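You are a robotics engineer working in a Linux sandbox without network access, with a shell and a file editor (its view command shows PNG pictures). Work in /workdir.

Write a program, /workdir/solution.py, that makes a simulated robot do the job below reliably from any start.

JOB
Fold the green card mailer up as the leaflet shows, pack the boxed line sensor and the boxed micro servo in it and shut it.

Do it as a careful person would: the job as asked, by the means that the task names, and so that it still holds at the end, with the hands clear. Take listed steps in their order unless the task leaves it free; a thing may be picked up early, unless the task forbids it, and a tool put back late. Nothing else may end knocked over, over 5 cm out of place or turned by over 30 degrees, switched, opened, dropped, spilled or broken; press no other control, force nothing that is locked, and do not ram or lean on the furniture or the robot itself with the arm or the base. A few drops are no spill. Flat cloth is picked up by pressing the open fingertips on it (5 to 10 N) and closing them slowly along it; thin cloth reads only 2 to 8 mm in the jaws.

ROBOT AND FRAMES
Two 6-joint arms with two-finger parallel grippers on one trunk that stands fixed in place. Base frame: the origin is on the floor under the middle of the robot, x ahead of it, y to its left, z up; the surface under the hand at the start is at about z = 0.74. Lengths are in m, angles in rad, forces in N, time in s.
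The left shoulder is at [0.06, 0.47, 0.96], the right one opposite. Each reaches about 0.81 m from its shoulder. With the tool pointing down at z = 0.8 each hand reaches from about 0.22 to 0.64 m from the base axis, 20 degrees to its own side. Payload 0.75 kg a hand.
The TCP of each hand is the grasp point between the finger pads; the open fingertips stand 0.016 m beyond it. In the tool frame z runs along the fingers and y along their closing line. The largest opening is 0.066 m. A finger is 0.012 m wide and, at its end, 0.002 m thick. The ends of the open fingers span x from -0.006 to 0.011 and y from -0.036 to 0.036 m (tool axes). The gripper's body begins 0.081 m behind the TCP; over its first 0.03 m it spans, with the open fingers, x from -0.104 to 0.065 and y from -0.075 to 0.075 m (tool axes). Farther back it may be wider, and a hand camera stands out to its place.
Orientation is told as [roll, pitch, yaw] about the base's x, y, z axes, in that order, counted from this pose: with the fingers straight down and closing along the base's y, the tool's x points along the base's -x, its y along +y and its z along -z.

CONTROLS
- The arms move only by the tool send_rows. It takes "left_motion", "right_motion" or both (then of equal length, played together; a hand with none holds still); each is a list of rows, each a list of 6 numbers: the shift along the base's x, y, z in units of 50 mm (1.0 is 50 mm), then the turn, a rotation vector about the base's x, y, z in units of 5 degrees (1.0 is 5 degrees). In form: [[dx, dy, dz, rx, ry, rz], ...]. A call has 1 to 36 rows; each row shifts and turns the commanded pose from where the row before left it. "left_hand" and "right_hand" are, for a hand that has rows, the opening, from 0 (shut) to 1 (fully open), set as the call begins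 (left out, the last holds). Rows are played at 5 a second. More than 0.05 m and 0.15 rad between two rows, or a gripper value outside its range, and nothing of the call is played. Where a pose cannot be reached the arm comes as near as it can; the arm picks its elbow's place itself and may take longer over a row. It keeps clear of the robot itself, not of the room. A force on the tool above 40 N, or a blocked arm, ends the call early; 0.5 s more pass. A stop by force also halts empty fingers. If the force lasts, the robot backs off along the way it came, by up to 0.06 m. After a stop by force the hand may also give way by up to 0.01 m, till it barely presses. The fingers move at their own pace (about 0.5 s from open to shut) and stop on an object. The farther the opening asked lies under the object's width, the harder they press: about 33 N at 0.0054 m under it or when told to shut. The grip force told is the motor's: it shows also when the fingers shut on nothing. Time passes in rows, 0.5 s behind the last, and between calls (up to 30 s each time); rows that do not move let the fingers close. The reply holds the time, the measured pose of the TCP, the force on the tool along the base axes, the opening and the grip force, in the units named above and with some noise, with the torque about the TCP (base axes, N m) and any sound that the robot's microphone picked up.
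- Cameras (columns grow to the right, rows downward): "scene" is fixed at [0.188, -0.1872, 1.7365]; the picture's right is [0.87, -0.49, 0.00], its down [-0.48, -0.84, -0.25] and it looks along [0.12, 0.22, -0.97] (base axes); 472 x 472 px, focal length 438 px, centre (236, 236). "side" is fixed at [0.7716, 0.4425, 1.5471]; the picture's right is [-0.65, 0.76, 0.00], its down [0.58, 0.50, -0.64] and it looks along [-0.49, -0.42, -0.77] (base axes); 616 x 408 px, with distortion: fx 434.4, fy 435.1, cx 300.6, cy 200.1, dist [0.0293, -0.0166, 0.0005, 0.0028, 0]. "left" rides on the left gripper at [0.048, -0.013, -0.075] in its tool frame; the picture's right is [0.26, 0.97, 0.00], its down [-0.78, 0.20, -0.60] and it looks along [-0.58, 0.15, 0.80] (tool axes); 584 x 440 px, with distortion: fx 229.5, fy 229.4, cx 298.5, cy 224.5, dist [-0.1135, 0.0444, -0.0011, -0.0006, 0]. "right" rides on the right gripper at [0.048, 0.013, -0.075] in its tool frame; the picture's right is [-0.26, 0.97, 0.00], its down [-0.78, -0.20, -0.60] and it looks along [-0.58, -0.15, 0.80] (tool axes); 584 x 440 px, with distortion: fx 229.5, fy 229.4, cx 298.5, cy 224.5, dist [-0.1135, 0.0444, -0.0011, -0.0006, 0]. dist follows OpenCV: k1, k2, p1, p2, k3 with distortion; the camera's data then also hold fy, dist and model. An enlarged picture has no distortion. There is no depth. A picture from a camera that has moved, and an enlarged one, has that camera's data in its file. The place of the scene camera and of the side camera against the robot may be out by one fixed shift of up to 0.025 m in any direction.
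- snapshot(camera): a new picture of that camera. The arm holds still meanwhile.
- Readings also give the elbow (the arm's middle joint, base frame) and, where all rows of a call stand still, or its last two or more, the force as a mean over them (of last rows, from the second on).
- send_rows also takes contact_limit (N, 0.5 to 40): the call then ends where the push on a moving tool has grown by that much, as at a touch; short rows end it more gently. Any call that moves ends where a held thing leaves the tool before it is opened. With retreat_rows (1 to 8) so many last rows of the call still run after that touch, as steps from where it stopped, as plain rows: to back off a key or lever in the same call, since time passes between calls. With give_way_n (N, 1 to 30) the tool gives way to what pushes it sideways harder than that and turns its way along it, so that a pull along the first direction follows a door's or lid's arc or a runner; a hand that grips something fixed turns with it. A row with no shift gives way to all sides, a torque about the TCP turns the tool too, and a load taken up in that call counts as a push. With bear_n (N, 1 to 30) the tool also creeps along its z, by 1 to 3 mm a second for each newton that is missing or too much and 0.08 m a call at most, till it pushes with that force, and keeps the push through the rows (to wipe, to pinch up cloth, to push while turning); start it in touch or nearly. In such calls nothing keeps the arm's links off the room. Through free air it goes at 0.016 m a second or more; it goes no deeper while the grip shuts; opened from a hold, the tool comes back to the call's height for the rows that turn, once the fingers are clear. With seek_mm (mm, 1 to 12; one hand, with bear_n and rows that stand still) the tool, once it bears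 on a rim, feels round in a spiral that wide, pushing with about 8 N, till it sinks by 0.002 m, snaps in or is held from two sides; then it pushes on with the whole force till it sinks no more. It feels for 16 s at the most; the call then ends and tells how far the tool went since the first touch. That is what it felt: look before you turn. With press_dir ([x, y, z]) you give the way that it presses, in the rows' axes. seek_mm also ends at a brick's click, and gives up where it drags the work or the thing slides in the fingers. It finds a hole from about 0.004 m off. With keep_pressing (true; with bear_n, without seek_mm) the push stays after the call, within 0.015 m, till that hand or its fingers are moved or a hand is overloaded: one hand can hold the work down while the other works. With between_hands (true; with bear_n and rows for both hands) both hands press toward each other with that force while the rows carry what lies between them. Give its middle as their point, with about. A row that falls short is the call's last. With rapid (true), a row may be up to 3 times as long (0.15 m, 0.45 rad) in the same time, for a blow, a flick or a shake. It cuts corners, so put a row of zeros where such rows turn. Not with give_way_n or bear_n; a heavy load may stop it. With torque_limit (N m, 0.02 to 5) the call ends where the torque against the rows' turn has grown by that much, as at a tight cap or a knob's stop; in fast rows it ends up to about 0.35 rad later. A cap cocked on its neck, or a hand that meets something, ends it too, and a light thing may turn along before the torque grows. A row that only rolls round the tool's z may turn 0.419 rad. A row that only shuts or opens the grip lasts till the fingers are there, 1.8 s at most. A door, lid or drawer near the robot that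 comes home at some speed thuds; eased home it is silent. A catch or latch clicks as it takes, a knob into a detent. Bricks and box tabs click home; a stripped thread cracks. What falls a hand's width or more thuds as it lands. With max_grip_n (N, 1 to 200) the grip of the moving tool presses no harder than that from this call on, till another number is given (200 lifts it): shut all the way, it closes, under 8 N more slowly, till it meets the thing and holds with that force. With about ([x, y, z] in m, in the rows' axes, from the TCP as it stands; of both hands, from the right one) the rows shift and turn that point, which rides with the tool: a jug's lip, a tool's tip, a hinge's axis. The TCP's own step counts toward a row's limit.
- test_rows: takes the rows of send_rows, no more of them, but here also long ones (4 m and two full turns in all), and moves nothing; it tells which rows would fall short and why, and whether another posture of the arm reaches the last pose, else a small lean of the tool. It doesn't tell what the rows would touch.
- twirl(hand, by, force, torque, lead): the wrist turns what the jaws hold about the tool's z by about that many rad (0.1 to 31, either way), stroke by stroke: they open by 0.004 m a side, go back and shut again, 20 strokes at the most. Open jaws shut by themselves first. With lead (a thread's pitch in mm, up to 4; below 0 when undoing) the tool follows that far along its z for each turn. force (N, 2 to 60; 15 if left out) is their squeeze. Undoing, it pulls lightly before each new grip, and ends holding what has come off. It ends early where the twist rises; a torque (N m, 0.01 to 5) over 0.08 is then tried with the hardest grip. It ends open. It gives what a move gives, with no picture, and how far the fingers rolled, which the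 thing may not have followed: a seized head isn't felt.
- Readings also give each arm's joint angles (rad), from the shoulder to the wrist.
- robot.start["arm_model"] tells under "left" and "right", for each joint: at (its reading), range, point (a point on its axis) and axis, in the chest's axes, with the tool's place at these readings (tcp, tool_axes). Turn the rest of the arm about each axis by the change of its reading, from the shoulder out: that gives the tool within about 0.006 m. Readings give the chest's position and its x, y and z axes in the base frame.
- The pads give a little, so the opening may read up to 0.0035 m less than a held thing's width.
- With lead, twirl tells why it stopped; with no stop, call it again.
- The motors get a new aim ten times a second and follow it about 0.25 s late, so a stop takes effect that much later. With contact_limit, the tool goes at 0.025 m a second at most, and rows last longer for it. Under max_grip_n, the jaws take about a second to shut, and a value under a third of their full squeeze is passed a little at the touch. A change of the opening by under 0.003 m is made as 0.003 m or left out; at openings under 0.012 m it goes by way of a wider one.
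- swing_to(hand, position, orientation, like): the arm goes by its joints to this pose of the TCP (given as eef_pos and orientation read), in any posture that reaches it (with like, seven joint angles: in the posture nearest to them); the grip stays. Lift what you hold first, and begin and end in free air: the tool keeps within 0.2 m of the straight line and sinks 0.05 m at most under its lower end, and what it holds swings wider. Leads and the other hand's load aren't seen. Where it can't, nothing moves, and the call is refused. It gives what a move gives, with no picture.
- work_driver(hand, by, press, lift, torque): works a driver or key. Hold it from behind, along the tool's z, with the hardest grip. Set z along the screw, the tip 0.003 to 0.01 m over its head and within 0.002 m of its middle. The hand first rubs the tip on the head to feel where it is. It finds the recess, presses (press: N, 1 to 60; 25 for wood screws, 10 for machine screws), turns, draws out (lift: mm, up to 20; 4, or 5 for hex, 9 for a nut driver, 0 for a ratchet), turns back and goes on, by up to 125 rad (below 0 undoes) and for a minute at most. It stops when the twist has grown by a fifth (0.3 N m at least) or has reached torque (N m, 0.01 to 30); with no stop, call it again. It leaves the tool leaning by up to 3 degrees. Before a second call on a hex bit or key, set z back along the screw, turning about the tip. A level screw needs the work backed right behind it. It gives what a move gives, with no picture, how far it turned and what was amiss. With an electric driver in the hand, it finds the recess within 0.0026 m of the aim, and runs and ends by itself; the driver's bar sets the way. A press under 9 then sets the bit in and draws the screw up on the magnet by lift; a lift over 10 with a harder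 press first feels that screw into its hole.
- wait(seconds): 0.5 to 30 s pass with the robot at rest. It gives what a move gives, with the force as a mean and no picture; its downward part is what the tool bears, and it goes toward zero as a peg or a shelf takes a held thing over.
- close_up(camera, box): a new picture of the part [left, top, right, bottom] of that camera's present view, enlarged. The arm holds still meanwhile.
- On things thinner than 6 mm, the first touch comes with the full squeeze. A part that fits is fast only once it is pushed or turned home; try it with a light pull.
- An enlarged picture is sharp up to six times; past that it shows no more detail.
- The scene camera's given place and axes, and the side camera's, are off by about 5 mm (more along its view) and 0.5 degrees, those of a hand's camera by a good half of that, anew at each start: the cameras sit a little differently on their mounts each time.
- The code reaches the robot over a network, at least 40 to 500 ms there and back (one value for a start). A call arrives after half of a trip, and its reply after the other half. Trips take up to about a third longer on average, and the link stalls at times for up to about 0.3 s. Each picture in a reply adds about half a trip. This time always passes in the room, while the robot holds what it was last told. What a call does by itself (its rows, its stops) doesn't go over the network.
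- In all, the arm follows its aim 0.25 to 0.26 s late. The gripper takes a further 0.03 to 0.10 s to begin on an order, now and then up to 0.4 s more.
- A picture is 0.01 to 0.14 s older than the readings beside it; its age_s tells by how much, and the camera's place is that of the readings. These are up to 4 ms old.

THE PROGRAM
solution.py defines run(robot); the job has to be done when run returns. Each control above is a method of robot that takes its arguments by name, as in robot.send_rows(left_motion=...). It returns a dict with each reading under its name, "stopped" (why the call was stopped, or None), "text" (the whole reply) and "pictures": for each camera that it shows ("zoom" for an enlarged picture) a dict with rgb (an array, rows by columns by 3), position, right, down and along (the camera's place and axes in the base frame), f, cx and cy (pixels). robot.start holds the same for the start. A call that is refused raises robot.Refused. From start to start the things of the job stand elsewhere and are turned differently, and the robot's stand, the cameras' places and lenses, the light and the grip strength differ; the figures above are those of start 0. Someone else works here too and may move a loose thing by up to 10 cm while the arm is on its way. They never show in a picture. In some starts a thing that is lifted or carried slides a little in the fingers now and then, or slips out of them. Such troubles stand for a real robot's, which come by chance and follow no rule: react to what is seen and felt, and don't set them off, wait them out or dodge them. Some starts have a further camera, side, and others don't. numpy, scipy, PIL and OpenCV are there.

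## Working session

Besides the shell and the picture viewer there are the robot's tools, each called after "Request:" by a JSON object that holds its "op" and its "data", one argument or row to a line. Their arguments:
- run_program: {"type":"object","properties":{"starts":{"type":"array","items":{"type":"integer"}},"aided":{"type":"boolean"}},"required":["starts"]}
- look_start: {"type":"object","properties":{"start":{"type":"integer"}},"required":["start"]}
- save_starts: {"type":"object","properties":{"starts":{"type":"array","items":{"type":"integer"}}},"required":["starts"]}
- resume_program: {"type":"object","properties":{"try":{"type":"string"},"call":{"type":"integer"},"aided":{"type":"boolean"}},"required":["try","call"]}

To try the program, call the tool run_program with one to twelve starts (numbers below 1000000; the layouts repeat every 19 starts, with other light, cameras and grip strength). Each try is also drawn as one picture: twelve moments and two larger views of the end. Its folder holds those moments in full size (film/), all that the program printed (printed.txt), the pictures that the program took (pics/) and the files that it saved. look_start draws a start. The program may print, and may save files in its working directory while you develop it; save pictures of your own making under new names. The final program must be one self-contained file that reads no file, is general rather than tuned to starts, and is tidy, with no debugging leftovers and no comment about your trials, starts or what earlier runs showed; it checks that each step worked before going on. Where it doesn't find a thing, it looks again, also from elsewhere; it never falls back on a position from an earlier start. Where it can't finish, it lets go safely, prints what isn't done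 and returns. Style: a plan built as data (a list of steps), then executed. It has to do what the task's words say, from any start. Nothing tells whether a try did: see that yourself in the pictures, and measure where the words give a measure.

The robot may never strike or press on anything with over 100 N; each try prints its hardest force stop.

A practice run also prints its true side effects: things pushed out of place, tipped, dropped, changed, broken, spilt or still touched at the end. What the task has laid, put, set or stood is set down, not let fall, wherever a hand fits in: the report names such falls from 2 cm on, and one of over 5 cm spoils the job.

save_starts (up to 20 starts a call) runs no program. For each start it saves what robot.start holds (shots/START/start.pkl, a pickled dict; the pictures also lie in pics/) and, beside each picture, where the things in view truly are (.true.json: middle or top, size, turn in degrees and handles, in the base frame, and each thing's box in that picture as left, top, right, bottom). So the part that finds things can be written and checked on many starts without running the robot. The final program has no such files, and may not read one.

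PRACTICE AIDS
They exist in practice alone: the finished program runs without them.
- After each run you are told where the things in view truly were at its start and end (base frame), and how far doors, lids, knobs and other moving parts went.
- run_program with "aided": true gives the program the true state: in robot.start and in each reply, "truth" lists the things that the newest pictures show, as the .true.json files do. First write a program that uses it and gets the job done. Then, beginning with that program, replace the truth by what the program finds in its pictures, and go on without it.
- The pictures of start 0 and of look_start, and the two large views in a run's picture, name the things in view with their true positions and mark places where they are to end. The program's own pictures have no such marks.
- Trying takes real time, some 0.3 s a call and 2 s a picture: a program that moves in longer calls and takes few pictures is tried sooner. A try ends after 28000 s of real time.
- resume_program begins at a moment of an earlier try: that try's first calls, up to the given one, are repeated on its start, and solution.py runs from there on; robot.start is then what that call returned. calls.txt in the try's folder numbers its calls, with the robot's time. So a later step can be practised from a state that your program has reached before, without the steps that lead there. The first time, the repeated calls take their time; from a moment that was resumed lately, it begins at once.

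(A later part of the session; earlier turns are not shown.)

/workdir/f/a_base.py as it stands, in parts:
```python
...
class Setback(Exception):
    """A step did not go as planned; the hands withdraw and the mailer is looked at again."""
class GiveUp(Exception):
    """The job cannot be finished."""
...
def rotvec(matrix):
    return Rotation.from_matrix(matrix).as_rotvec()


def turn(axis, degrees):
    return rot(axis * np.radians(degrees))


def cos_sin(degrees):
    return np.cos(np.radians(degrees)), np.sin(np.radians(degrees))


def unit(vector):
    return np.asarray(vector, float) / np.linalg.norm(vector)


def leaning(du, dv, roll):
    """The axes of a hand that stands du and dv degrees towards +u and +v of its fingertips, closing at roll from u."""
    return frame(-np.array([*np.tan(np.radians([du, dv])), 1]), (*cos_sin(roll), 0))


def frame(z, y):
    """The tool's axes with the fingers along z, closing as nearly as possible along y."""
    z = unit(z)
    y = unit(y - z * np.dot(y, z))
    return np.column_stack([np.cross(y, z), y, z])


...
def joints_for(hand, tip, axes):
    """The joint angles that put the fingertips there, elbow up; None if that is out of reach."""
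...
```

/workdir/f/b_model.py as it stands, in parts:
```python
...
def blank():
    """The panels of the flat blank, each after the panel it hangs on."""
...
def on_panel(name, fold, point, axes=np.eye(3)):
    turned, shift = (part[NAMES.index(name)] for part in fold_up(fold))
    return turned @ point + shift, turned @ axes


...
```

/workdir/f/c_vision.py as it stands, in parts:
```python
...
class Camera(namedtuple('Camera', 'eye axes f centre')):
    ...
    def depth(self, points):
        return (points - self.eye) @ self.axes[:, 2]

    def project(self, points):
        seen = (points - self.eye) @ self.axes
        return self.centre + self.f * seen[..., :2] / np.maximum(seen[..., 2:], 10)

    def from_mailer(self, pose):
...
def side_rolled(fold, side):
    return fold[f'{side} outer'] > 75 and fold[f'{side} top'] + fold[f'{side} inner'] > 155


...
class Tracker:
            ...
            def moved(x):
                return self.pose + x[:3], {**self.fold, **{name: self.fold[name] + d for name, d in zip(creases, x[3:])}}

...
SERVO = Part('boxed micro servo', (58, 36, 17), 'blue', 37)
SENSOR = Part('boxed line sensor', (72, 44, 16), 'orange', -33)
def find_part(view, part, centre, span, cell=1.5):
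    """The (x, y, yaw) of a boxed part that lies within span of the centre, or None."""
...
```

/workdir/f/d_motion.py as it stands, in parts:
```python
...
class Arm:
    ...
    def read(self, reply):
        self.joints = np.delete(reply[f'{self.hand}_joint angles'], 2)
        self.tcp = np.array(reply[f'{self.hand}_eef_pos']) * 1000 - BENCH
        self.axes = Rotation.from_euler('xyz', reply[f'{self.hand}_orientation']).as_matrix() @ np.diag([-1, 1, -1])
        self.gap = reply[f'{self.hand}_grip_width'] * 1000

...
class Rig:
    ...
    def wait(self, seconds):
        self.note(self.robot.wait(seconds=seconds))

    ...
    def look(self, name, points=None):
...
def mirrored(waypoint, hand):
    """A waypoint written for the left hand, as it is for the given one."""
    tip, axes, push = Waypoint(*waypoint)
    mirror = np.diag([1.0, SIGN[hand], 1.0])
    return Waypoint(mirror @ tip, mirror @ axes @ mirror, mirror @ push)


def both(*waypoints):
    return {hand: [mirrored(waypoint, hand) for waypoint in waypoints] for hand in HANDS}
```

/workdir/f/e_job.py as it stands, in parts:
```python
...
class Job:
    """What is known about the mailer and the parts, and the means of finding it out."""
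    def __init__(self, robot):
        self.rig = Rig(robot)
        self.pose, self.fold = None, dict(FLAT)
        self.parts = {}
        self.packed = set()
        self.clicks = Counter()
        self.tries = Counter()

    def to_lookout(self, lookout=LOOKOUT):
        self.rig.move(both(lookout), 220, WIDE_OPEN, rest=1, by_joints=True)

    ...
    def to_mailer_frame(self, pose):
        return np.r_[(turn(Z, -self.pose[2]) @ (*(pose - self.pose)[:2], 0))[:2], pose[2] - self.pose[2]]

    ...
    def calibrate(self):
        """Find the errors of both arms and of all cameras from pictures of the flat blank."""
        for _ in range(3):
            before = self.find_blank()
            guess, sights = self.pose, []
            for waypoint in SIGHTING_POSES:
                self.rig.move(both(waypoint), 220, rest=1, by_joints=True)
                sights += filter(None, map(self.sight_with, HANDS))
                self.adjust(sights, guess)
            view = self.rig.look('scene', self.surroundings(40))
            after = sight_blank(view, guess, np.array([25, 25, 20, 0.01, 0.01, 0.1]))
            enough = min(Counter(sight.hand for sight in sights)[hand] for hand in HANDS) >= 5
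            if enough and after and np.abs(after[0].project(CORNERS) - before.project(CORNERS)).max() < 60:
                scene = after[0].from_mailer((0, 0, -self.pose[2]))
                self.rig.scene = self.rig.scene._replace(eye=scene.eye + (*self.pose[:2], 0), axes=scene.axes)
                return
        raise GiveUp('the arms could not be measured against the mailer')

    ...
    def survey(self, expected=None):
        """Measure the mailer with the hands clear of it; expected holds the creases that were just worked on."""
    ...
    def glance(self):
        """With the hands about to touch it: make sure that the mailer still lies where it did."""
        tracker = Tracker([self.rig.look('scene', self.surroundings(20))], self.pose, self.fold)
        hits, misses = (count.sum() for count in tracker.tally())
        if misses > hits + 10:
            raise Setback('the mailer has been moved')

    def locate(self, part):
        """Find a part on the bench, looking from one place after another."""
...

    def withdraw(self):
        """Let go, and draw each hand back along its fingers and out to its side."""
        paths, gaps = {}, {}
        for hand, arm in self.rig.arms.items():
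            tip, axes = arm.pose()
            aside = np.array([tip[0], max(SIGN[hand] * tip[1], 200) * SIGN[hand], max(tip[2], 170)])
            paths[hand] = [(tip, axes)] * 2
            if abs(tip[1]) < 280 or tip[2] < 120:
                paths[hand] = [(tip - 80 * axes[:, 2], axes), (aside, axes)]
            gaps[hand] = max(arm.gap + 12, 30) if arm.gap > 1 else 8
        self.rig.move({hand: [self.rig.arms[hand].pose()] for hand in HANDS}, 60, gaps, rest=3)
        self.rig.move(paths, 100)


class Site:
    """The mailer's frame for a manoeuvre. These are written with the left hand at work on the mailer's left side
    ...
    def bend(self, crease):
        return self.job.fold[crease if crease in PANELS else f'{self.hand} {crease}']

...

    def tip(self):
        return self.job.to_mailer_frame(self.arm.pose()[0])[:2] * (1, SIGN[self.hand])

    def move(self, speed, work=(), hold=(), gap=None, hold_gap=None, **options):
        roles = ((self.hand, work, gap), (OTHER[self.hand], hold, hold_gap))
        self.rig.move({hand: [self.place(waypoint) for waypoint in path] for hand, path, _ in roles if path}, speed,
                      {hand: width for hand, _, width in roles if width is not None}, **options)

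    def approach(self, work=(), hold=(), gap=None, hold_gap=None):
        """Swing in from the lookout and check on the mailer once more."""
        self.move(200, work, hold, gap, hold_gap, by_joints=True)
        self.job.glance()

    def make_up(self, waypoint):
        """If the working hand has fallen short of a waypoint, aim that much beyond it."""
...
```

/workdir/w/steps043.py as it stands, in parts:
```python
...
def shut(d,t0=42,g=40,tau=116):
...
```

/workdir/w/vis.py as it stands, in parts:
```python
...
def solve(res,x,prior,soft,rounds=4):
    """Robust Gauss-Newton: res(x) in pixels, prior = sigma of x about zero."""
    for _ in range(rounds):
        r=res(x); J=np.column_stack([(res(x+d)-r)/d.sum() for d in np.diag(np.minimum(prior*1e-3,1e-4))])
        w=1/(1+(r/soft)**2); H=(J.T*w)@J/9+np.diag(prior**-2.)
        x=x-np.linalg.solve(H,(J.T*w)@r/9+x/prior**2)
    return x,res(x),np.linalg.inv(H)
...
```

```bash
cd /workdir/f; python3 - <<'E'
s=open('e_job.py').read()
s=s.replace("""            if enough and after and np.abs(after[0].project(CORNERS) - before.project(CORNERS)).max() < 60:
""","""            if enough and after and np.abs(after[0].across(CORNERS) - before.across(CORNERS)).max() < 3:
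""")
s=s.replace("""    def tip(self):
        return self.job.to_mailer_frame(self.arm.pose()[0])[:2] * (1, SIGN[self.hand])

""","")
s=s.replace("        self.parts = {}\n","        self.views = []\n        self.parts = {}\n")
open('e_job.py','w').write(s)
s=open('c_vision.py').read()
s=s.replace("""    def project(self, points):
""","""    def across(self, points):
        return (points - self.eye) @ self.axes[:, :2]

    def project(self, points):
""",1).replace("""        seen = (points - self.eye) @ self.axes
        return self.centre + self.f * seen[..., :2] / np.maximum(seen[..., 2:], 10)
""","""        return self.centre + self.f * self.across(points) / np.maximum(self.depth(points), 10)[..., None]
""")
open('c_vision.py','w').write(s)
E
cat > g_moves.py <<'E'
# ---------------------------------------------------------------------------------------------------- manoeuvres

FRONT_HINGE, BACK_HINGE = np.array([-54, 0, HALF_CARD]), np.array([54.1, 0, HALF_CARD])
SIDE_HINGE, WALL_HEIGHT, LID_LENGTH = np.array([0, 93.3, HALF_CARD]), 59, 104.4
ON_FLAP = leaning(0, -33, 180)
ON_FLOOR = leaning(-14, -17, 270)


def pad(point, axes, finger, gap, push=(0, 0, 0)):
    """The waypoint that puts the tip of one finger (+1 or -1 along the tool's y) at the point."""
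    return Waypoint(np.array(point, float) - finger * gap / 2 * axes[:, 1], axes, push)


def on_arc(hinge, flat, angle, radius, behind=0.0, raised=Z):
    """A point just behind a panel that has turned from the direction flat towards raised, and its direction."""
    c, s = cos_sin(angle)
    return hinge + radius * (c * flat + s * raised) + behind * (s * flat - c * raised), c * flat + s * raised


def sweep(waypoint_at, start, end, count=4):
    return [waypoint_at(*values) for values in np.linspace(start, end, count + 1)[1:]]


def pin(u, v, axes, force):
    """Set the fingertips on flat card, then press."""
    return [((u, v, 5), axes), ((u, v, 5), axes, (0, 0, -force))]


def raise_wing(site):
    """Roll a wing up by friction on one finger pad, to get a handle on the blank."""
    hinge, length, force = np.array([177, 81.85, HALF_CARD]), 50.45, (10, 12, 8)[site.attempt % 3]
    axes, on_lid, start = leaning(0, 14, 90), leaning(-25, -22, 90), max(site.bend('wing'), 0)
    edge, outward = on_arc(hinge, V, start, length, 1.5 if start < 8 else 5)

    def beside(out, up, push=(0, 0, 0)):
        return pad(edge + out * V + up * Z, axes, 1, FULL_GAP, push)

    def rolled(angle, squeeze, dip=0):
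        point, direction = on_arc(hinge, V, angle, length - 0.6 * dip, 1.2 if start < 8 else 4)
        return pad(point, leaning(-dip, 14, 90), 1, FULL_GAP, -squeeze * direction)

    site.approach([beside(3, 87)], [((174, -45, 80), on_lid)], FULL_GAP, 0)
    site.move(100, [beside(3, 15)], [((174, -45, 18), on_lid)], trim=True, rest=1)
    site.move(100, [beside(3, 7)], [((174, -45, 10), on_lid)], trim=True, rest=1)
    site.move(30, [beside(3, 0, -4 * Z * (start < 8))], pin(174, -45, on_lid, 24), rest=1)
    braced = ((174, -45, 5), on_lid, (0, force / 2, -24))
    site.move(20, [beside(0, 0, -force * outward - 2 * Z)], [braced], rest=1)
    lift = [rolled(angle, force) for angle in range(10, 51, 10) if angle > start]
    site.move(40, lift + [rolled(62, 7, 3), rolled(75, 4, 6), rolled(90, 2, 8), rolled(104, 0.5, 10)],
              [braced] * len(lift) + pin(174, -45, on_lid, 20)[1:], rest=1)
    site.move(100, [pad((177, 100, 60), axes, 1, FULL_GAP), pad((177, 130, 70), axes, 1, FULL_GAP), ((150, 180, 110), axes)],
              [((174, -45, 8), on_lid), ((174, -45, 50), on_lid), ((150, -90, 90), on_lid)])


def on_wing(front, back, wing, slew=0, depth=28):
    """The hand on the wing, with the blank turned up about the front crease and the lid about the back crease."""
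    point, axes = on_panel('left wing', {'back': back, 'left wing': wing}, (180, 81.85 + depth, 0),
                           turn(Z, -slew) @ frame(-V, Z))
    tilt = turn(V, -front)
    return Waypoint(FRONT_HINGE + tilt @ (point - FRONT_HINGE), tilt @ axes)


def cranking(hinge, front, back, wing, slew, pull, drive):
    tip, axes, _ = on_wing(front, back, wing, slew)
    outward = unit((tip - hinge) * (1, 0, 1))
    return Waypoint(tip, axes, pull * outward + drive * np.cross(outward, V))


def crease_walls(site):
    """With the wing as a handle, crank the blank about the front crease and then about the back crease."""
    wing, on_front, on_base = min(44, site.bend('wing')), leaning(0, -40, 180), leaning(-28, -14, 180)
    front, back = partial(cranking, FRONT_HINGE), partial(cranking, BACK_HINGE, 0)
    far = on_wing(0, 0, wing, 0, 90)
    site.approach([far._replace(tip=far.tip + 20 * Z)], [((-76, -60, 110), on_front), ((-76, 0, 45), on_front)], 27, 0)
    site.move(150, [on_wing(0, 0, wing, 0, 66)], [((-76, 0, 14), on_front)], trim=True, rest=1)
    site.move(60, [on_wing(0, 0, wing)], pin(-76, 0, on_front, 22), rest=1)
    site.move(100, [on_wing(0, 0, wing)], gap=0, rest=3)
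    if not 0.5 < site.arm.gap < 5:
        raise Setback('the wing is not between the fingers')
    site.move(100, sweep(front, (0, 0, wing, 0, 0, 0), (25, 12, 25, 0, 2, 1)))
    site.move(150, sweep(front, (25, 12, 25, 0, 2, 1), (70, 10, 15, 0, 3, 1)), rest=2)
    site.move(150, sweep(front, (70, 10, 15, 0, 3, 1), (30, 8, 25, 0, 0, 0)))
    site.move(100, [on_wing(30, 8, 25)] * 2 + sweep(on_wing, (30, 8, 25), (0, 8, 30), 3),
              [((-76, 0, 8), on_front), ((-76, -15, 50), on_front), ((-50, -30, 60), leaning(-8, -8, 180)),
               ((-18, -40, 50), on_base), ((-18, -40, 14), on_base)], rest=1)
    site.move(50, hold=pin(-18, -40, on_base, 24), rest=1)
    site.move(100, sweep(back, (8, 30, 0, 0, 0), (28, 25, 4, 3, 1.5), 2) + sweep(back, (28, 25, 4, 3, 1.5), (55, 18, 10, 3, 1), 3))
    site.move(100, sweep(back, (55, 18, 10, 3, 1), (110, 10, 24, 2, 1.2), 5), rest=1)
    site.move(100, sweep(back, (110, 10, 24, 2, 1.2), (110, -20, 24, 2, 1.2), 3), rest=1)  # straightens the wing again
    site.rig.wait(3)
    site.move(120, sweep(back, (110, -20, 24, 2, 1.2), (95, 3, 20, 1, 0.5), 2) + sweep(back, (95, 3, 20, 1, 0.5), (60, 3, 15, 0, 0)))
    site.move(100, [on_wing(0, 60, 3, 15)], gap=33, rest=2)
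    site.move(150, [on_wing(0, 60, 3, 15, 80), on_wing(0, 60, 3, 15, 120)],
              [((-18, -40, 10), on_base), ((-25, -70, 70), on_base)])


def behind_lid(angle, radius, v, rise, lean, twist):
    """Shut fingers that reach in from the side and lie against the outside of the back wall or the lid."""
    up = on_arc(0, U, angle - twist, 0)[1]
    out = np.cross(V, up)
    (c, s), (c2, s2) = cos_sin(rise), cos_sin(lean)
    return Waypoint(on_arc(BACK_HINGE + v * V, U, angle, radius, 3)[0], frame(-(c2 * (c * V + s * up) + s2 * out), -out))


def set_back_wall(site):
    """Push the back wall far past upright and hold it there, so that it springs back to upright."""
    start = np.clip(site.bend('back') - 7, 40, 72)
    pressing = behind_lid(140, 52, 45, 50, 15, 50).axes

    def on_wall(angle, radius, force=0):
        return Waypoint(on_arc(BACK_HINGE + 45 * V, U, angle, radius, 3.5)[0], pressing, force * np.array([-0.3, 0, -1]))

    site.approach([behind_lid(start, 125, 215, 28, 8, 0)], [((0, -190, 60), ON_FLAP)], 0, FULL_GAP)
    site.move(150, [behind_lid(start, 112, 165, 28, 8, 0)], [((0, -182, 14), ON_FLAP)], trim=True, rest=1)
    site.move(100, [behind_lid(start, 105, 110, 30, 8, 0), behind_lid(start, 105, 65, 30, 8, 0)], pin(0, -182, ON_FLAP, 16), rest=1)
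    site.move(100, sweep(behind_lid, (start, 105, 65, 30, 8, 0), (105, 110, 50, 35, 20, 15), 5)
              + sweep(behind_lid, (105, 110, 50, 35, 20, 15), (128, 105, 45, 45, 15, 35), 3), rest=1)
    site.move(80, [on_wall(131, 80), on_wall(135, 52, 2)], rest=1)
    site.move(40, [on_wall(142, 52, 6), on_wall(152, 52, 14)], rest=2)
    site.rig.wait(12)
    site.move(100, [on_wall(138, 52, 2), on_wall(128, 75), behind_lid(112, 105, 50, 38, 20, 20)]
              + sweep(behind_lid, (112, 105, 50, 38, 20, 20), (76, 105, 55, 25, 12, 0), 3))
    site.move(150, [behind_lid(76, 105, 170, 25, 12, 0), behind_lid(76, 115, 215, 25, 12, 0)],
              [((0, -182, 8), ON_FLAP), ((0, -190, 60), ON_FLAP)])


def set_front_wall(site):
    """The same for the front wall, with the pad of one finger."""
    gap, v, upright, start = 50, -25, leaning(0, 12, 0), site.bend('front')
    before = np.array([-62 - WALL_HEIGHT * cos_sin(start)[0], v, 12 if start < 50 else 30])

    def on_wall(angle, du, down=0, inward=0, radius=50):
        point = on_arc(FRONT_HINGE + v * V, -U, angle, radius, 1.5)[0]
        return pad(point, leaning(du, 16, 0), -1, gap, (inward, 0, -down))

    site.approach([((-50, 150, 130), leaning(0, 20, 0)), pad(before * (1, 1, 0) + (0, 30, 95), upright, -1, gap)],
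                  [((0, -190, 60), ON_FLAP)], gap, FULL_GAP)
    site.move(100, [pad(before + 45 * Z, upright, -1, gap)], [((0, -182, 14), ON_FLAP)], trim=True, rest=1)
    site.move(100, [pad(before + 20 * Z, upright, -1, gap), pad(before, upright, -1, gap)], pin(0, -182, ON_FLAP, 18), rest=1)
    rising = [before + 9 * U, (-95, v, 26), (-78, v, 42)] if start < 50 else []
    site.move(50, [pad(point, upright, -1, gap) for point in rising] + [on_wall(90, -8, 0, 2.5)])
    site.move(50, [on_wall(110, -12, 1, 2.5), on_wall(130, -16, 2.5, 2), on_wall(142, -20, 6, 2), on_wall(152, -20, 14, 4)], rest=2)
    site.rig.wait(12)
    site.move(100, sweep(on_wall, (150, -20), (80, -8)) + [on_wall(82, -8, radius=90), ((-60, 40, 120), leaning(-8, 16, 0))],
              pin(0, -182, ON_FLAP, 18)[1:] * 4 + [((0, -182, 8), ON_FLAP), ((0, -190, 60), ON_FLAP)])


def set_ear(end, site):
    """Bend an ear far inwards with the slanted fingertips, low down so that its wall stays upright."""
    name, sign, on_floor = f'left {end} ear', 1 if end == 'back' else -1, leaning(-14, 0, 270)
    angles = (-62, -25, 10, 45, 75, 100, 125, 150)
    leans = (-10, -12, -18, -25, -31, -31, -31, -31) if end == 'back' else (-4, -9, -12, -10, -6, -2, 2, 4)

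    def on_ear(angle, force=0.0):
        axes = leaning(np.interp(angle, angles, leans), np.interp(angle, (-25, 45), (54, 48)) if end == 'back' else 48, 30)
        wall = np.interp(angle, (75, 150), (88, 84))
        point, panel = on_panel(name, {end: wall, name: angle}, (sign * 67, 127.9, 0))
        behind = -panel[:, 2]
        margin = HALF_CARD + 4.85 * abs(behind @ axes[:, 0]) + 1.3 * abs(behind @ axes[:, 1])
        return Waypoint(point + margin * behind, axes, -force * behind)

    start = np.clip(site.bend(f'{end} ear') - 30, -62, 50)
    first = on_ear(start)
    outside = first.tip + (17 * sign, 50, 8)
    site.approach([(outside + (0, 25, 50), first.axes)],
                  [((-30, -170, 130), leaning(-10, -10, 240)), ((-12, -35, 90), on_floor)], 0, 50)
    site.move(120, [(outside, first.axes)], [((-2, -35, 14), on_floor)], trim=True, rest=1)
    site.move(60, [first], pin(-2, -35, on_floor, 20))
    site.move(60, [on_ear(angle, 0.7) for angle in angles if angle > start + 10], rest=1)
    site.make_up(on_ear(150, 0.7))
    site.rig.wait(10)
    last = on_ear(98)
    site.move(80, [on_ear(120), last, (last.tip + 35 * V, last.axes)])
    site.move(150, [((0, 150, 40), leaning(-10, 48, 30)), ((-10, 190, 80), leaning(-10, 48, 30))],
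              [((-2, -35, 8), on_floor), ((-12, -45, 95), on_floor)])


def nudge_wall(end, site):
    """Push a wall that has sunk back a little upright again."""
    on_floor = leaning(-14, 0, 270)
    axes, outside, inside = ((leaning(28, 50, 30), (108, 80, 85), (57, 80, 85)) if end == 'back' else
                             (leaning(-10, 48, 30), (-95, 70, 45), (-56, 70, 45)))
    aside = (np.array(outside) + (0, 100, 15), leaning(0, 50, 30))
    site.approach([aside], [((-30, -170, 130), leaning(-10, -10, 240)), ((-12, -35, 90), on_floor)], 0, 50)
    site.move(120, [(outside, axes)], [((-2, -35, 14), on_floor)], trim=True, rest=1)
    site.move(60, [(outside, axes), (inside, axes)], pin(-2, -35, on_floor, 15), rest=2)
    site.move(150, [(outside, axes), aside], [((-2, -35, 8), on_floor), ((-12, -45, 95), on_floor)])


def raise_side(site):
    """Get a fingertip under a side flap, lift it upright, and break the crease at the top of the outer wall."""
    edge, force, axes, steep = 216.9, (6, 8, 5)[site.attempt % 3], leaning(0, 14, 270), leaning(-12, 24, 270)

    def at(v, z, push=(0, 0, 0)):
        return pad((0, v, z), axes, -1, FULL_GAP, push)

    def braced(side_push, down=22):
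        return [((0, -33, 5), ON_FLOOR, (0, side_push, -down))]

    def under(angle, radius, inward, drive, du=0, dv=14, gap=FULL_GAP):
        point, direction = on_arc(SIDE_HINGE, V, angle, radius, 1.5)
        return pad(point, leaning(du, dv, 270), -1, gap, drive * np.cross(U, direction) - inward * direction)

    def above_top(angle, drive):
        point, direction = on_arc(SIDE_HINGE + WALL_HEIGHT * Z, V, 90 + angle, 29, 1.5)
        return pad(point, steep, -1, 50, drive * np.cross(U, direction))

    site.approach([((-10, 210, 150), leaning(-5, 10, 280)), at(edge + 3, 57)],
                  [((-20, -170, 170), leaning(-10, -10, 260)), ((-14, -33, 95), ON_FLOOR)], FULL_GAP, 0)
    site.move(100, [at(edge + 3, 15)], [((0, -33, 18), ON_FLOOR)], trim=True, rest=1)
    site.move(100, [at(edge + 3, 7)], [((0, -33, 10), ON_FLOOR)], trim=True, rest=1)
    site.move(30, [at(edge + 3, 0, (0, 0, -4))], pin(0, -33, ON_FLOOR, 22), rest=1)
    site.move(20, [at(edge, 0, (0, -force, -2))], braced(force / 2), rest=1)
    site.move(20, [at(edge - 1.5, 15, (0, -force, 0))], rest=4)
    site.move(40, [at(edge + 6, 15), at(edge + 5, 5), at(edge + 3, 0, (0, 0, -3))], braced(0), rest=1)
    site.move(20, [at(edge - 2, 0, (0, -2.5, -1))], rest=1)
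    site.move(40, [under(5, 121, 2.5, 1), under(15, 120, 2.5, 1.3), under(25, 119, 2, 1.3), under(35, 118, 1, 1)], rest=1)
    site.move(100, [under(50, 112, 0, 0.5, -4), under(65, 104, 0, 0.5, -8, 16), under(80, 95, 0, 1, -12, 20, 60),
                    under(90, 90, 0, 1.5, -12, 24, 50)], gap=50, rest=1)
    site.move(40, [above_top(10, 3), above_top(25, 5)], braced(3), rest=1)
    site.move(40, [above_top(40, 4), above_top(55, 3)], braced(1), rest=1)
    site.move(120, [above_top(20, 0), under(80, 105, 0, 0, -12, 20, 50), under(62, 135, 0, 0, -12, 18, 50),
                    pad((-3, 165, 140), leaning(-14, 18, 270), 1, 48)], braced(0, 16))
    site.move(150, [((-20, 230, 170), leaning(-8, 10, 290))],
              [((0, -33, 8), ON_FLOOR), ((-14, -40, 100), ON_FLOOR), ((-25, -110, 160), ON_FLOOR)])


def roll_side(site):
    """Roll the inner wall over the ears with one finger, then squeeze the double wall between both."""
    axes = leaning(-14, 0, 270)

    def inner_finger(v, z, dv, gap=48):
        return pad((-3, v, z), leaning(-14, dv, 270), 1, gap)

    site.approach([((-10, 230, 170), leaning(-8, 12, 280)), inner_finger(182, 130, 18)],
                  [((-20, -170, 170), leaning(-10, -10, 260)), ((-14, -33, 95), ON_FLOOR)], 48, 0)
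    site.move(150, [inner_finger(182, 88, 19)], [((0, -33, 14), ON_FLOOR)], trim=True, rest=1)
    site.move(50, hold=pin(0, -33, ON_FLOOR, 16))
    site.move(70, [inner_finger(143, 90, 22), inner_finger(108, 96, 20), inner_finger(77, 90, 16)], rest=1)
    site.move(50, [inner_finger(60, 80, 12), inner_finger(52, 64, 6)], rest=1)
    site.move(120, hold=[((0, -33, 8), ON_FLOOR), ((-12, -42, 80), ON_FLOOR), ((-15, -90, 130), ON_FLOOR)])
    site.move(50, [inner_finger(52, 46, 2)], rest=1)
    site.move(50, [inner_finger(58, 28, 0, 38)], gap=38, rest=1)
    site.move(40, [((-3, 82, 26), axes, (0, 0, -1)), ((-3, 83, 10), axes, (0, 0, -3))], gap=27, rest=2)
    for _ in range(3):
        site.move(50, [((-3, 88, 9), axes, (0, 0, -1))], gap=0, rest=5)
        if site.arm.gap < 12:
            break
        site.move(50, [((-3, 84, 8), axes, (0, 0, -3))], gap=24, rest=2)
    else:
        site.move(50, [((-3, 80, 14), axes)], gap=FULL_GAP, rest=3)
    site.move(50, [((-3, 90, 12), axes)] if site.arm.gap < 12 else [((-3, 84, 30), axes)], gap=max(30, site.arm.gap), rest=2)
    site.move(100, [((-18, 90, 90), axes), ((-20, 150, 140), axes)])


def seat_tabs(site):
    """Press on top of the double wall until its two tabs click into the base."""
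    axes, u, heard = leaning(-14, 6, 0), (0, -28, 24)[site.attempt % 3], site.rig.clicks
    site.approach([((u - 12, 110, 110), axes)], gap=0)
    site.move(100, [((u - 2, 86, 72), axes)], trim=True, rest=1)
    site.move(30, [((u, 86, 62), axes), ((u, 86, 62), axes, (0, 0, -18))], rest=2)
    site.move(100, [((u, 86, 66), axes), ((u - 15, 110, 120), axes)])
    site.job.clicks[site.hand] += site.rig.clicks - heard


def grasp_axes(hand, pose):
    """Closing across the part, whichever way round is easier on the wrist."""
    choices = [turn(Z, pose[2] + half) @ leaning(0, 0, 90) for half in (0, 180)]
    return min(choices, key=lambda axes: abs(joints_for(hand, np.r_[pose[:2], 60], axes)[5] + 0.6))


def pick_up(job, part):
    """Find a part, look at it again from close by, and grip it. Returns the hand and the part's pose."""
    rig, pose = job.rig, job.locate(part)
    hand = 'left' if pose[1] > 0 else 'right'
    for _ in range(3):
        axes = grasp_axes(hand, pose)
        rig.move({hand: [(np.r_[pose[:2], 75] + 62 * axes[:, 0], axes)]}, 220, {hand: FULL_GAP}, rest=1, by_joints=True)
        guess, pose = pose, find_part(rig.look(hand), part, pose, 110)
        if pose is None:
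            raise Setback(f'the {part.name} is no longer there')
        if np.linalg.norm((pose - guess)[:2]) < 15:
            break
    job.parts[part], axes = pose, grasp_axes(hand, pose)
    rig.move({hand: [(np.r_[pose[:2], 45], axes), (np.r_[pose[:2], 30], axes)]}, 120, trim=True, rest=1)
    rig.move({hand: [(np.r_[pose[:2], 6], axes)]}, 50, rest=1)
    rig.move({hand: [(np.r_[pose[:2], 6], axes)]}, 50, {hand: 0}, rest=5, max_grip_n=25)
    if abs(rig.arms[hand].gap - part.size[1] + 1) > 3.5:
        raise Setback(f'the {part.name} is not between the fingers')
    return hand, pose


def put_down(rig, hand, part, point, axes):
    rig.move({hand: [(point + 8 * Z, axes, -Z)]}, 60, rest=2, carrying=True)
    rig.move({hand: [(point + 9 * Z, axes)]}, 60, {hand: part.size[1] + 10}, rest=2, max_grip_n=200)
    rig.move({hand: [(point + 45 * Z, axes)]}, 120)


def set_aside(part, site):
    """Carry a part, just above the bench, out of the way of the flaps and the hands."""
    hand, pose = pick_up(site.job, part)
    axes, place = site.rig.arms[hand].pose()[1], np.array([np.clip(pose[0], 370, 400), 375 * SIGN[hand], 0])
    site.rig.move({hand: [(np.r_[pose[:2], 15], axes), (place + 15 * Z, axes)]}, 100, carrying=True)
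    put_down(site.rig, hand, part, place - 3 * Z, axes)
    site.job.locate(part)


def pack(part, site):
    """Lay a part in its half of the tray, lengthwise from front to back."""
    job, rig = site.job, site.rig
    hand, pose = pick_up(job, part)
    site, v, axes = Site(job, hand, 0), part.berth * SIGN[hand], leaning(-14, 0, 270)
    gripped = rig.arms[hand].pose()[1]
    tilt = turn(gripped[:, 1], np.degrees(rotvec(site.place((Z, axes)).axes @ gripped.T) @ gripped[:, 1]))
    rig.move({hand: [(np.r_[pose[:2], 95], gripped)]}, 120, carrying=True)
    site.move(150, [((-15, 160, 100), axes), ((-10, v, 100), axes), ((0, v, 80), axes)], trim=True, rest=1, carrying=True)
    site.move(60, [((4, v, 40), axes)], carrying=True)
    berth = site.place(((5, v, 0), axes))
    put_down(rig, hand, part, berth.tip, berth.axes)
    site.move(150, [((-12, v, 100), axes), ((-30, 160, 140), axes)])


def set_wing(site):
    """Push a wing of the upright lid round with one finger, then squeeze it against the lid between both."""
    job, gap, on_floor = site.job, 60, leaning(-14, -14, 270)
    lane = SIGN[site.hand] * job.lane() + 4
    start, drive = site.bend('wing'), 3 if site.bend('wing') < 20 else 1

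    def side_on(slew):
        return turn(Z, slew) @ leaning(0, 54, 0)

    def on_wing_at(angle, slew, force=0.0, u=58, radius=39):
        point, direction = on_arc(np.array([u, 81.85, 112]), V, angle, radius, 1.5, -U)
        return pad(point, side_on(slew), -1, gap, force * np.cross(Z, direction))

    site.approach([((60, 230, 150), side_on(0)), ((110, 210, 125), side_on(0))],
                  [((-40, -190, 150), leaning(-10, -10, 240)), ((-24, lane, 100), on_floor)], gap, 0)
    site.move(120, [pad((100, 165, 112), side_on(0), -1, gap)], [((-2, lane, 28), on_floor)], trim=True, rest=1)
    site.move(50, [on_wing_at(-25, -8, 0, 68)], pin(-2, lane, on_floor, 20))
    site.move(40, [on_wing_at(0, -6, 0.5), on_wing_at(25, 0, drive, 52)], rest=int(start < 20))
    site.move(60, [on_wing_at(50, 0, 1, 52), on_wing_at(75, 0, 1, 54), on_wing_at(100, -4, 1), on_wing_at(132, -10, 1, 60, 40)], rest=1)
    corner = np.array([55, 49, 112])
    site.move(50, [(corner + (4, 2, 0), side_on(-10))], gap=40, rest=1)
    site.move(50, [(corner, side_on(-10))], gap=23, rest=2)
    site.rig.wait(10)
    site.move(80, [(corner, side_on(-10))], gap=50, rest=1)
    site.move(80, [(corner + (-10, 75, 10), side_on(-10))])
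    site.move(150, [((20, 160, 130), side_on(-10)), ((-10, 200, 140), side_on(-10))],
              [((-2, lane, 8), on_floor), ((-26, lane, 95), on_floor), ((-60, -60, 120), on_floor)])


LID_HINGE = on_arc(BACK_HINGE, U, 85, WALL_HEIGHT)[0]
ON_LEDGE = leaning(8, -42, 90)
TO_LEDGE = [((-30, -220, 150), leaning(0, -30, 150)), ((0, -125, 100), ON_LEDGE)]
OFF_LEDGE = [((0, -92, 64), ON_LEDGE), ((0, -130, 110), ON_LEDGE)]


def over_lid(tip_forward):
    return turn(V, -tip_forward) @ leaning(0, np.interp(tip_forward, (0, 30), (24, 6)), 0)


def hold_ledge(site, work):
    """Pin the tray by the top of its far side wall, clear of the lid's way."""
    site.move(100, work, [((0, -99, 72), ON_LEDGE)], trim=True, rest=1)
    site.move(20, hold=[((0, -93, 65), ON_LEDGE), ((0, -91, 63), ON_LEDGE), ((0, -91, 60), ON_LEDGE, (0, 1, -18))], rest=2)


def crease_tuck(site):
    """Take the tuck flap in the fork of the fingers from above and turn it forwards."""
    crease = on_arc(LID_HINGE, -U, 98, LID_LENGTH)[0]
    edge = on_panel('tuck', site.job.fold, (271, 0, 0))[0]

    def fork(angle, radius=12):
        return Waypoint(on_arc(crease, Z, max(angle - 8, 0), radius, 0, -U)[0], over_lid(angle))

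    site.approach([((-20, 170, 250), over_lid(15)), (edge + (0, 10, 40), over_lid(0))], TO_LEDGE, 60, 9)
    hold_ledge(site, [(edge + 14 * Z, over_lid(0))])
    site.move(80, [fork(0)])
    site.move(50, [fork(0), fork(12), fork(40)], gap=7, rest=1)
    site.move(80, [fork(65), fork(88)], rest=3)
    site.move(100, [fork(65), fork(40)])
    site.move(100, [fork(40, 70)], gap=24, rest=1)
    site.move(150, [fork(40, 85), ((-20, 150, 240), over_lid(20))], OFF_LEDGE)


def shut_lid(site):
    """Grip the corner of lid and tuck flap, swing it down so that the flap goes in behind the front wall, and press."""
    gap, wide, bent = 40, 62, 116

    def on_tuck(angle, radius, force=0.0, lid=0):
        axes = over_lid(0)
        point, panel = on_panel('tuck', {'back': 85, 'lid': lid, 'tuck': angle}, (217.4 + radius, 0, -HALF_CARD))
        return pad(point - 2 * np.cross(V, axes[:, 1]), axes, -1, wide, force * panel[:, 2])

    def on_corner(ajar, tip_forward, push):
        axes, (corner, along_lid) = over_lid(tip_forward), on_arc(LID_HINGE, -U, ajar, LID_LENGTH)
        along_tuck, across = on_arc(0, -U, ajar - bent, 0)[1], axes[:, 1]
        out_of_lid, out_of_tuck = np.cross(V, along_lid), np.cross(V, along_tuck)
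        reach = gap * across - HALF_CARD * (out_of_lid - out_of_tuck)
        down_lid = np.linalg.solve(np.column_stack([-along_lid, -along_tuck])[[0, 2]], reach[[0, 2]])[0]
        return pad(corner - down_lid * along_lid + HALF_CARD * out_of_lid - 2 * np.cross(V, across), axes, 1, gap, push)

    def on_lid(ajar, radius, tip_forward, force):
        point, along_lid = on_arc(LID_HINGE, -U, ajar, radius, -3.5)
        return pad(point, over_lid(tip_forward), 1, gap, -force * np.cross(V, along_lid))

    start = site.bend('tuck')
    site.approach([((-20, 170, 250), over_lid(15)), ((45, 10, 255), over_lid(10))], TO_LEDGE, wide, 9)
    hold_ledge(site, [on_tuck(start - 25, 52)])
    site.move(50, [on_tuck(start, 42), on_tuck(65, 42, 1.5, 3), on_tuck(90, 42, 2, 5), on_tuck(106, 42, 2, 5)], rest=1)
    site.move(50, [on_corner(86, 0, (0, 0, -2))], gap=gap, rest=1)
    site.move(50, [on_corner(70, 0, (-1, 0, -3)), on_corner(55, 6, (-0.5, 0, -3.5)), on_corner(40, 20, (0, 0, -3)),
                   on_corner(30, 29, (0.5, 0, -3)), on_corner(20, 36, (0.5, 0, -3))], rest=1)
    site.move(50, [on_corner(14, 38, (0.5, 0, -3))], rest=1)
    site.move(50, [on_lid(12, 80, 10, 2)], rest=1)
    site.move(50, [on_lid(6, 84, 3, 2.5), on_lid(0, 86, 0, 6)], rest=1)
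    site.rig.wait(12)
    site.move(80, [((-50, 0, 70), over_lid(0)), ((-50, 40, 130), over_lid(0))], rest=2)
    site.move(100, hold=OFF_LEDGE)


def drag_blank(job, goal):
    """Slide the blank with the fingertips of both hands pressed on panels that lie flat."""
    spots = [(0, 182)]
    if max(job.fold['back'], job.fold['left wing']) < 15:
        spots += [(40, 135), (85, 110), (165, 70)]
    stages = np.linspace(job.pose, goal, 5)

    def track(hand, spot):
        return np.array([turn(Z, pose[2]) @ (spot[0], SIGN[hand] * spot[1], 5) + (*pose[:2], 0) for pose in stages])

    def comfort(pair):
        left, right = (track(hand, spot) for hand, spot in zip(HANDS, pair))
        x = np.r_[left[:, 0], right[:, 0]]
        return min(x.min() - 270, 540 - x.max(), (left - right)[:, 1].min() - 190, 50) + 0.1 * (pair[0][1] + pair[1][1])

    pair = max(((a, b) for a in spots for b in spots), key=comfort)
    paths = {}
    for hand, spot in zip(HANDS, pair):
        points, axes = track(hand, spot), mirrored((Z, leaning(-6, 25, 0)), hand).axes
        push = 2.4 * unit(points[-1] - points[0] + 1e-6) - 6 * Z
        paths[hand] = [Waypoint(point, turn(Z, pose[2] - stages[2][2]) @ axes, push) for point, pose in zip(points, stages)]

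    def at(stage, height, push=0 * Z):
        return {hand: [(path[stage].tip + height * Z, path[stage].axes, push)] for hand, path in paths.items()}

    job.rig.move(at(0, 75), 200, dict.fromkeys(HANDS, 0), by_joints=True)
    job.glance()
    job.rig.move(at(0, 9), 100, trim=True, rest=1)
    job.rig.move(at(0, 0), 50)
    job.rig.move(at(0, 0, -6 * Z), 50)
    job.rig.move({hand: path[1:] for hand, path in paths.items()}, 50, rest=2)
    job.pose = np.array(goal, float)
    job.rig.move(at(-1, 3), 50)
    job.rig.move(at(-1, 75), 120)


def carry_tray(job, goal):
    """Slide the tray by its front wall."""
    site, axes = Site(job, 'left' if job.pose[1] > 0 else 'right', 0), leaning(-6, 14, 0)
    point = on_arc(FRONT_HINGE + 22 * V, -U, job.fold['front'], 25)[0]
    site.approach([((-60, 150, 170), axes), (point + (-8, 18, 75), axes)], gap=30)
    site.move(100, [(point + (-4, 10, 45), axes)], trim=True, rest=1)
    site.move(80, [(point, axes)])
    site.move(80, [(point, axes)], gap=0, rest=3)
    stages = np.linspace(job.pose, goal, 4)[1:]
    for job.pose in stages:
        site.move(80, [(point + Z, axes)])
    site.move(80, [(point, axes)], gap=30, rest=2)
    site.move(120, [(point + (-8, 18, 75), axes), ((-60, 150, 170), axes)])


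E
cat > h_plan.py <<'E'
# ---------------------------------------------------------------------------------------------------- the plan

Step = namedtuple('Step', 'name hand action done stand result tries', defaults=[None, {}, 3])
Stand = namedtuple('Stand', 'nearest farthest aside askew')
NEAR = Stand(328, 362, 14, 5)
AHEAD = Stand(388, 412, 20, 6)
TRAY = Stand(365, 420, 40, 10)


def bent(crease, least):
    return lambda job: job.fold[crease] >= least


def either(*conditions):
    return lambda job: any(condition(job) for condition in conditions)


def every(*conditions):
    return lambda job: all(condition(job) for condition in conditions)


def locked(side):
    return lambda job: side_rolled(job.fold, side)


def raised(side):
    return either(locked(side), every(bent(f'{side} outer', 28), bent(f'{side} top', 10)))


def out_of_the_way(part):
    return either(lambda job: part in job.packed or abs(job.parts[part][1]) > 315, every(*map(raised, HANDS)))


def seated(side):
    return lambda job: job.clicks[side] >= 2 or job.tries[f"click the {side} wall's tabs home"] >= 3


EARS = [(side, end) for side in HANDS for end in ('back', 'front')]
EARS_BEGUN = either(*[bent(f'{side} {end} ear', 45) for side, end in EARS], *map(locked, HANDS))
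SHUT = bent('lid', 84)
PLAN = [
    *[Step(f'set the {part.name} aside', 'left', partial(set_aside, part), out_of_the_way(part), tries=4)
      for part in (SENSOR, SERVO)],
    Step('raise a wing', 'left', raise_wing, either(bent('left wing', 37), bent('back', 35)), NEAR,
         {'left wing': 45}, 6),
    Step('crease the front and back walls', 'left', crease_walls, bent('back', 35), NEAR,
         {'front': 25, 'back': 54, 'left wing': 5}),
    Step('stand the back wall up', 'left', set_back_wall, either(bent('back', 82), bent('front', 60)), Stand(325, 400, 20, 6),
         {'back': 90, 'left back ear': -30, 'right back ear': -30}),
    Step('stand the front wall up', 'left', set_front_wall, either(bent('front', 82), EARS_BEGUN), AHEAD,
         {'front': 90, 'left front ear': -20, 'right front ear': -20}),
    *[Step(f'turn the {side} {end} ear in', side, partial(set_ear, end), either(bent(f'{side} {end} ear', 79), raised(side)),
           TRAY, {f'{side} {end} ear': 90}) for side, end in EARS],
    *[Step(f'straighten the {end} wall', 'left', partial(nudge_wall, end),
           either(bent(end, 81), *map(raised, HANDS), lambda job, end=end: job.tries[f'straighten the {end} wall']),
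           TRAY, {end: 86}) for end in ('front', 'back')],
    *[Step(f'raise the {side} side wall', side, raise_side, raised(side), TRAY,
           {f'{side} outer': 45, f'{side} top': 22, f'{side} inner': 3}, 4) for side in HANDS],
    *[Step(f'roll the {side} side wall over', side, roll_side, locked(side), TRAY,
           {f'{side} outer': 90, f'{side} top': 78, f'{side} inner': 101}) for side in HANDS],
    *[Step(f"click the {side} wall's tabs home", side, seat_tabs, seated(side), TRAY) for side in HANDS],
    *[Step(f'pack the {part.name}', 'left', partial(pack, part), lambda job, part=part: part in job.packed, TRAY, tries=5)
      for part in (SERVO, SENSOR)],
    *[Step(f'turn the {side} wing in', side, set_wing, either(bent(f'{side} wing', 82), SHUT), TRAY, {f'{side} wing': 89})
      for side in HANDS],
    Step('crease the tuck flap', 'left', crease_tuck, either(bent('tuck', 28), SHUT), TRAY, {'tuck': 40}),
    Step('shut the lid', 'left', shut_lid, SHUT, TRAY, {'lid': 90, 'tuck': 88}),
]


def square_up(job, stand):
    """Bring the mailer to where both arms can do the next step. Tells whether it had to be moved."""
    x, y, yaw = job.pose
    if stand.nearest <= x <= stand.farthest and abs(y) <= stand.aside and abs(yaw) <= stand.askew:
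        return False
    job.tries['square the mailer up'] += 1
    if job.tries['square the mailer up'] > 16:
        raise GiveUp('the mailer does not stay where it is put')
    margin = 7 if stand is NEAR else (stand.farthest - stand.nearest) / 2
    goal = np.array([np.clip(x, stand.nearest + margin, stand.farthest - margin), 0, 0])
    (carry_tray if job.fold['front'] > 70 else drag_blank)(job, goal)
    return True


def execute(job, plan):
    """Carry out the first step that is not done, look at the result, and so on."""
    while step := next((step for step in plan if not step.done(job)), None):
        expected = {}
        try:
            if not (step.stand and square_up(job, step.stand)):
                attempt = job.tries[step.name]
                if attempt >= step.tries:
                    raise GiveUp(f'could not {step.name}')
                job.tries[step.name] += 1
                expected = step.result
                step.action(Site(job, step.hand, attempt))
        except Setback as reason:
            print(f'Setback while trying to {step.name}: {reason}')
            job.withdraw()
        job.survey(expected)
        job.check_contents()


def run(robot):
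    job = Job(robot)
    try:
        job.calibrate()
        for part in (SENSOR, SERVO):
            job.locate(part)
        job.survey()
        execute(job, PLAN)
        print('The mailer is folded, packed and shut.')
    except (GiveUp, Setback, robot.Refused) as reason:
        print(f'Stopping: {reason}.')
        print('Not done:', '; '.join(step.name for step in PLAN if not step.done(job)))
        try:
            job.withdraw()
            job.to_lookout()
        except (Setback, robot.Refused):
            print('The hands could not be drawn back fully.')
E
python3 - <<'E'
s=open('/workdir/f/e_job.py').read()
s=s.replace('''    def withdraw(self):''','''    def check_contents(self):
        """While the finished tray stands open, note which parts lie in it."""
        if not all(side_rolled(self.fold, side) for side in HANDS) or self.fold['lid'] > 30:
            return
        for part in (SERVO, SENSOR):
            self.packed.discard(part)
            for view in self.views:
                pose = find_part(view, part, self.pose, 75)
                if pose is not None and (np.abs(self.to_mailer_frame(pose)[:2]) < (35, 68)).all():
                    self.parts[part] = pose
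                    self.packed.add(part)
                    break

    def lane(self):
        """The v of the strip of floor between the two packed parts."""
        return np.mean([self.to_mailer_frame(self.parts[part])[1] - np.sign(part.berth) * part.size[1] / 2
                        for part in self.packed])

    def withdraw(self):''')
open('/workdir/f/e_job.py','w').write(s)
s=open('/workdir/f/g_moves.py').read()
s=s.replace('''    tilt = turn(gripped[:, 1], np.degrees(rotvec(site.place((Z, axes)).axes @ gripped.T) @ gripped[:, 1]))
''','')
open('/workdir/f/g_moves.py','w').write(s)
E
```

```text
(no output)
```

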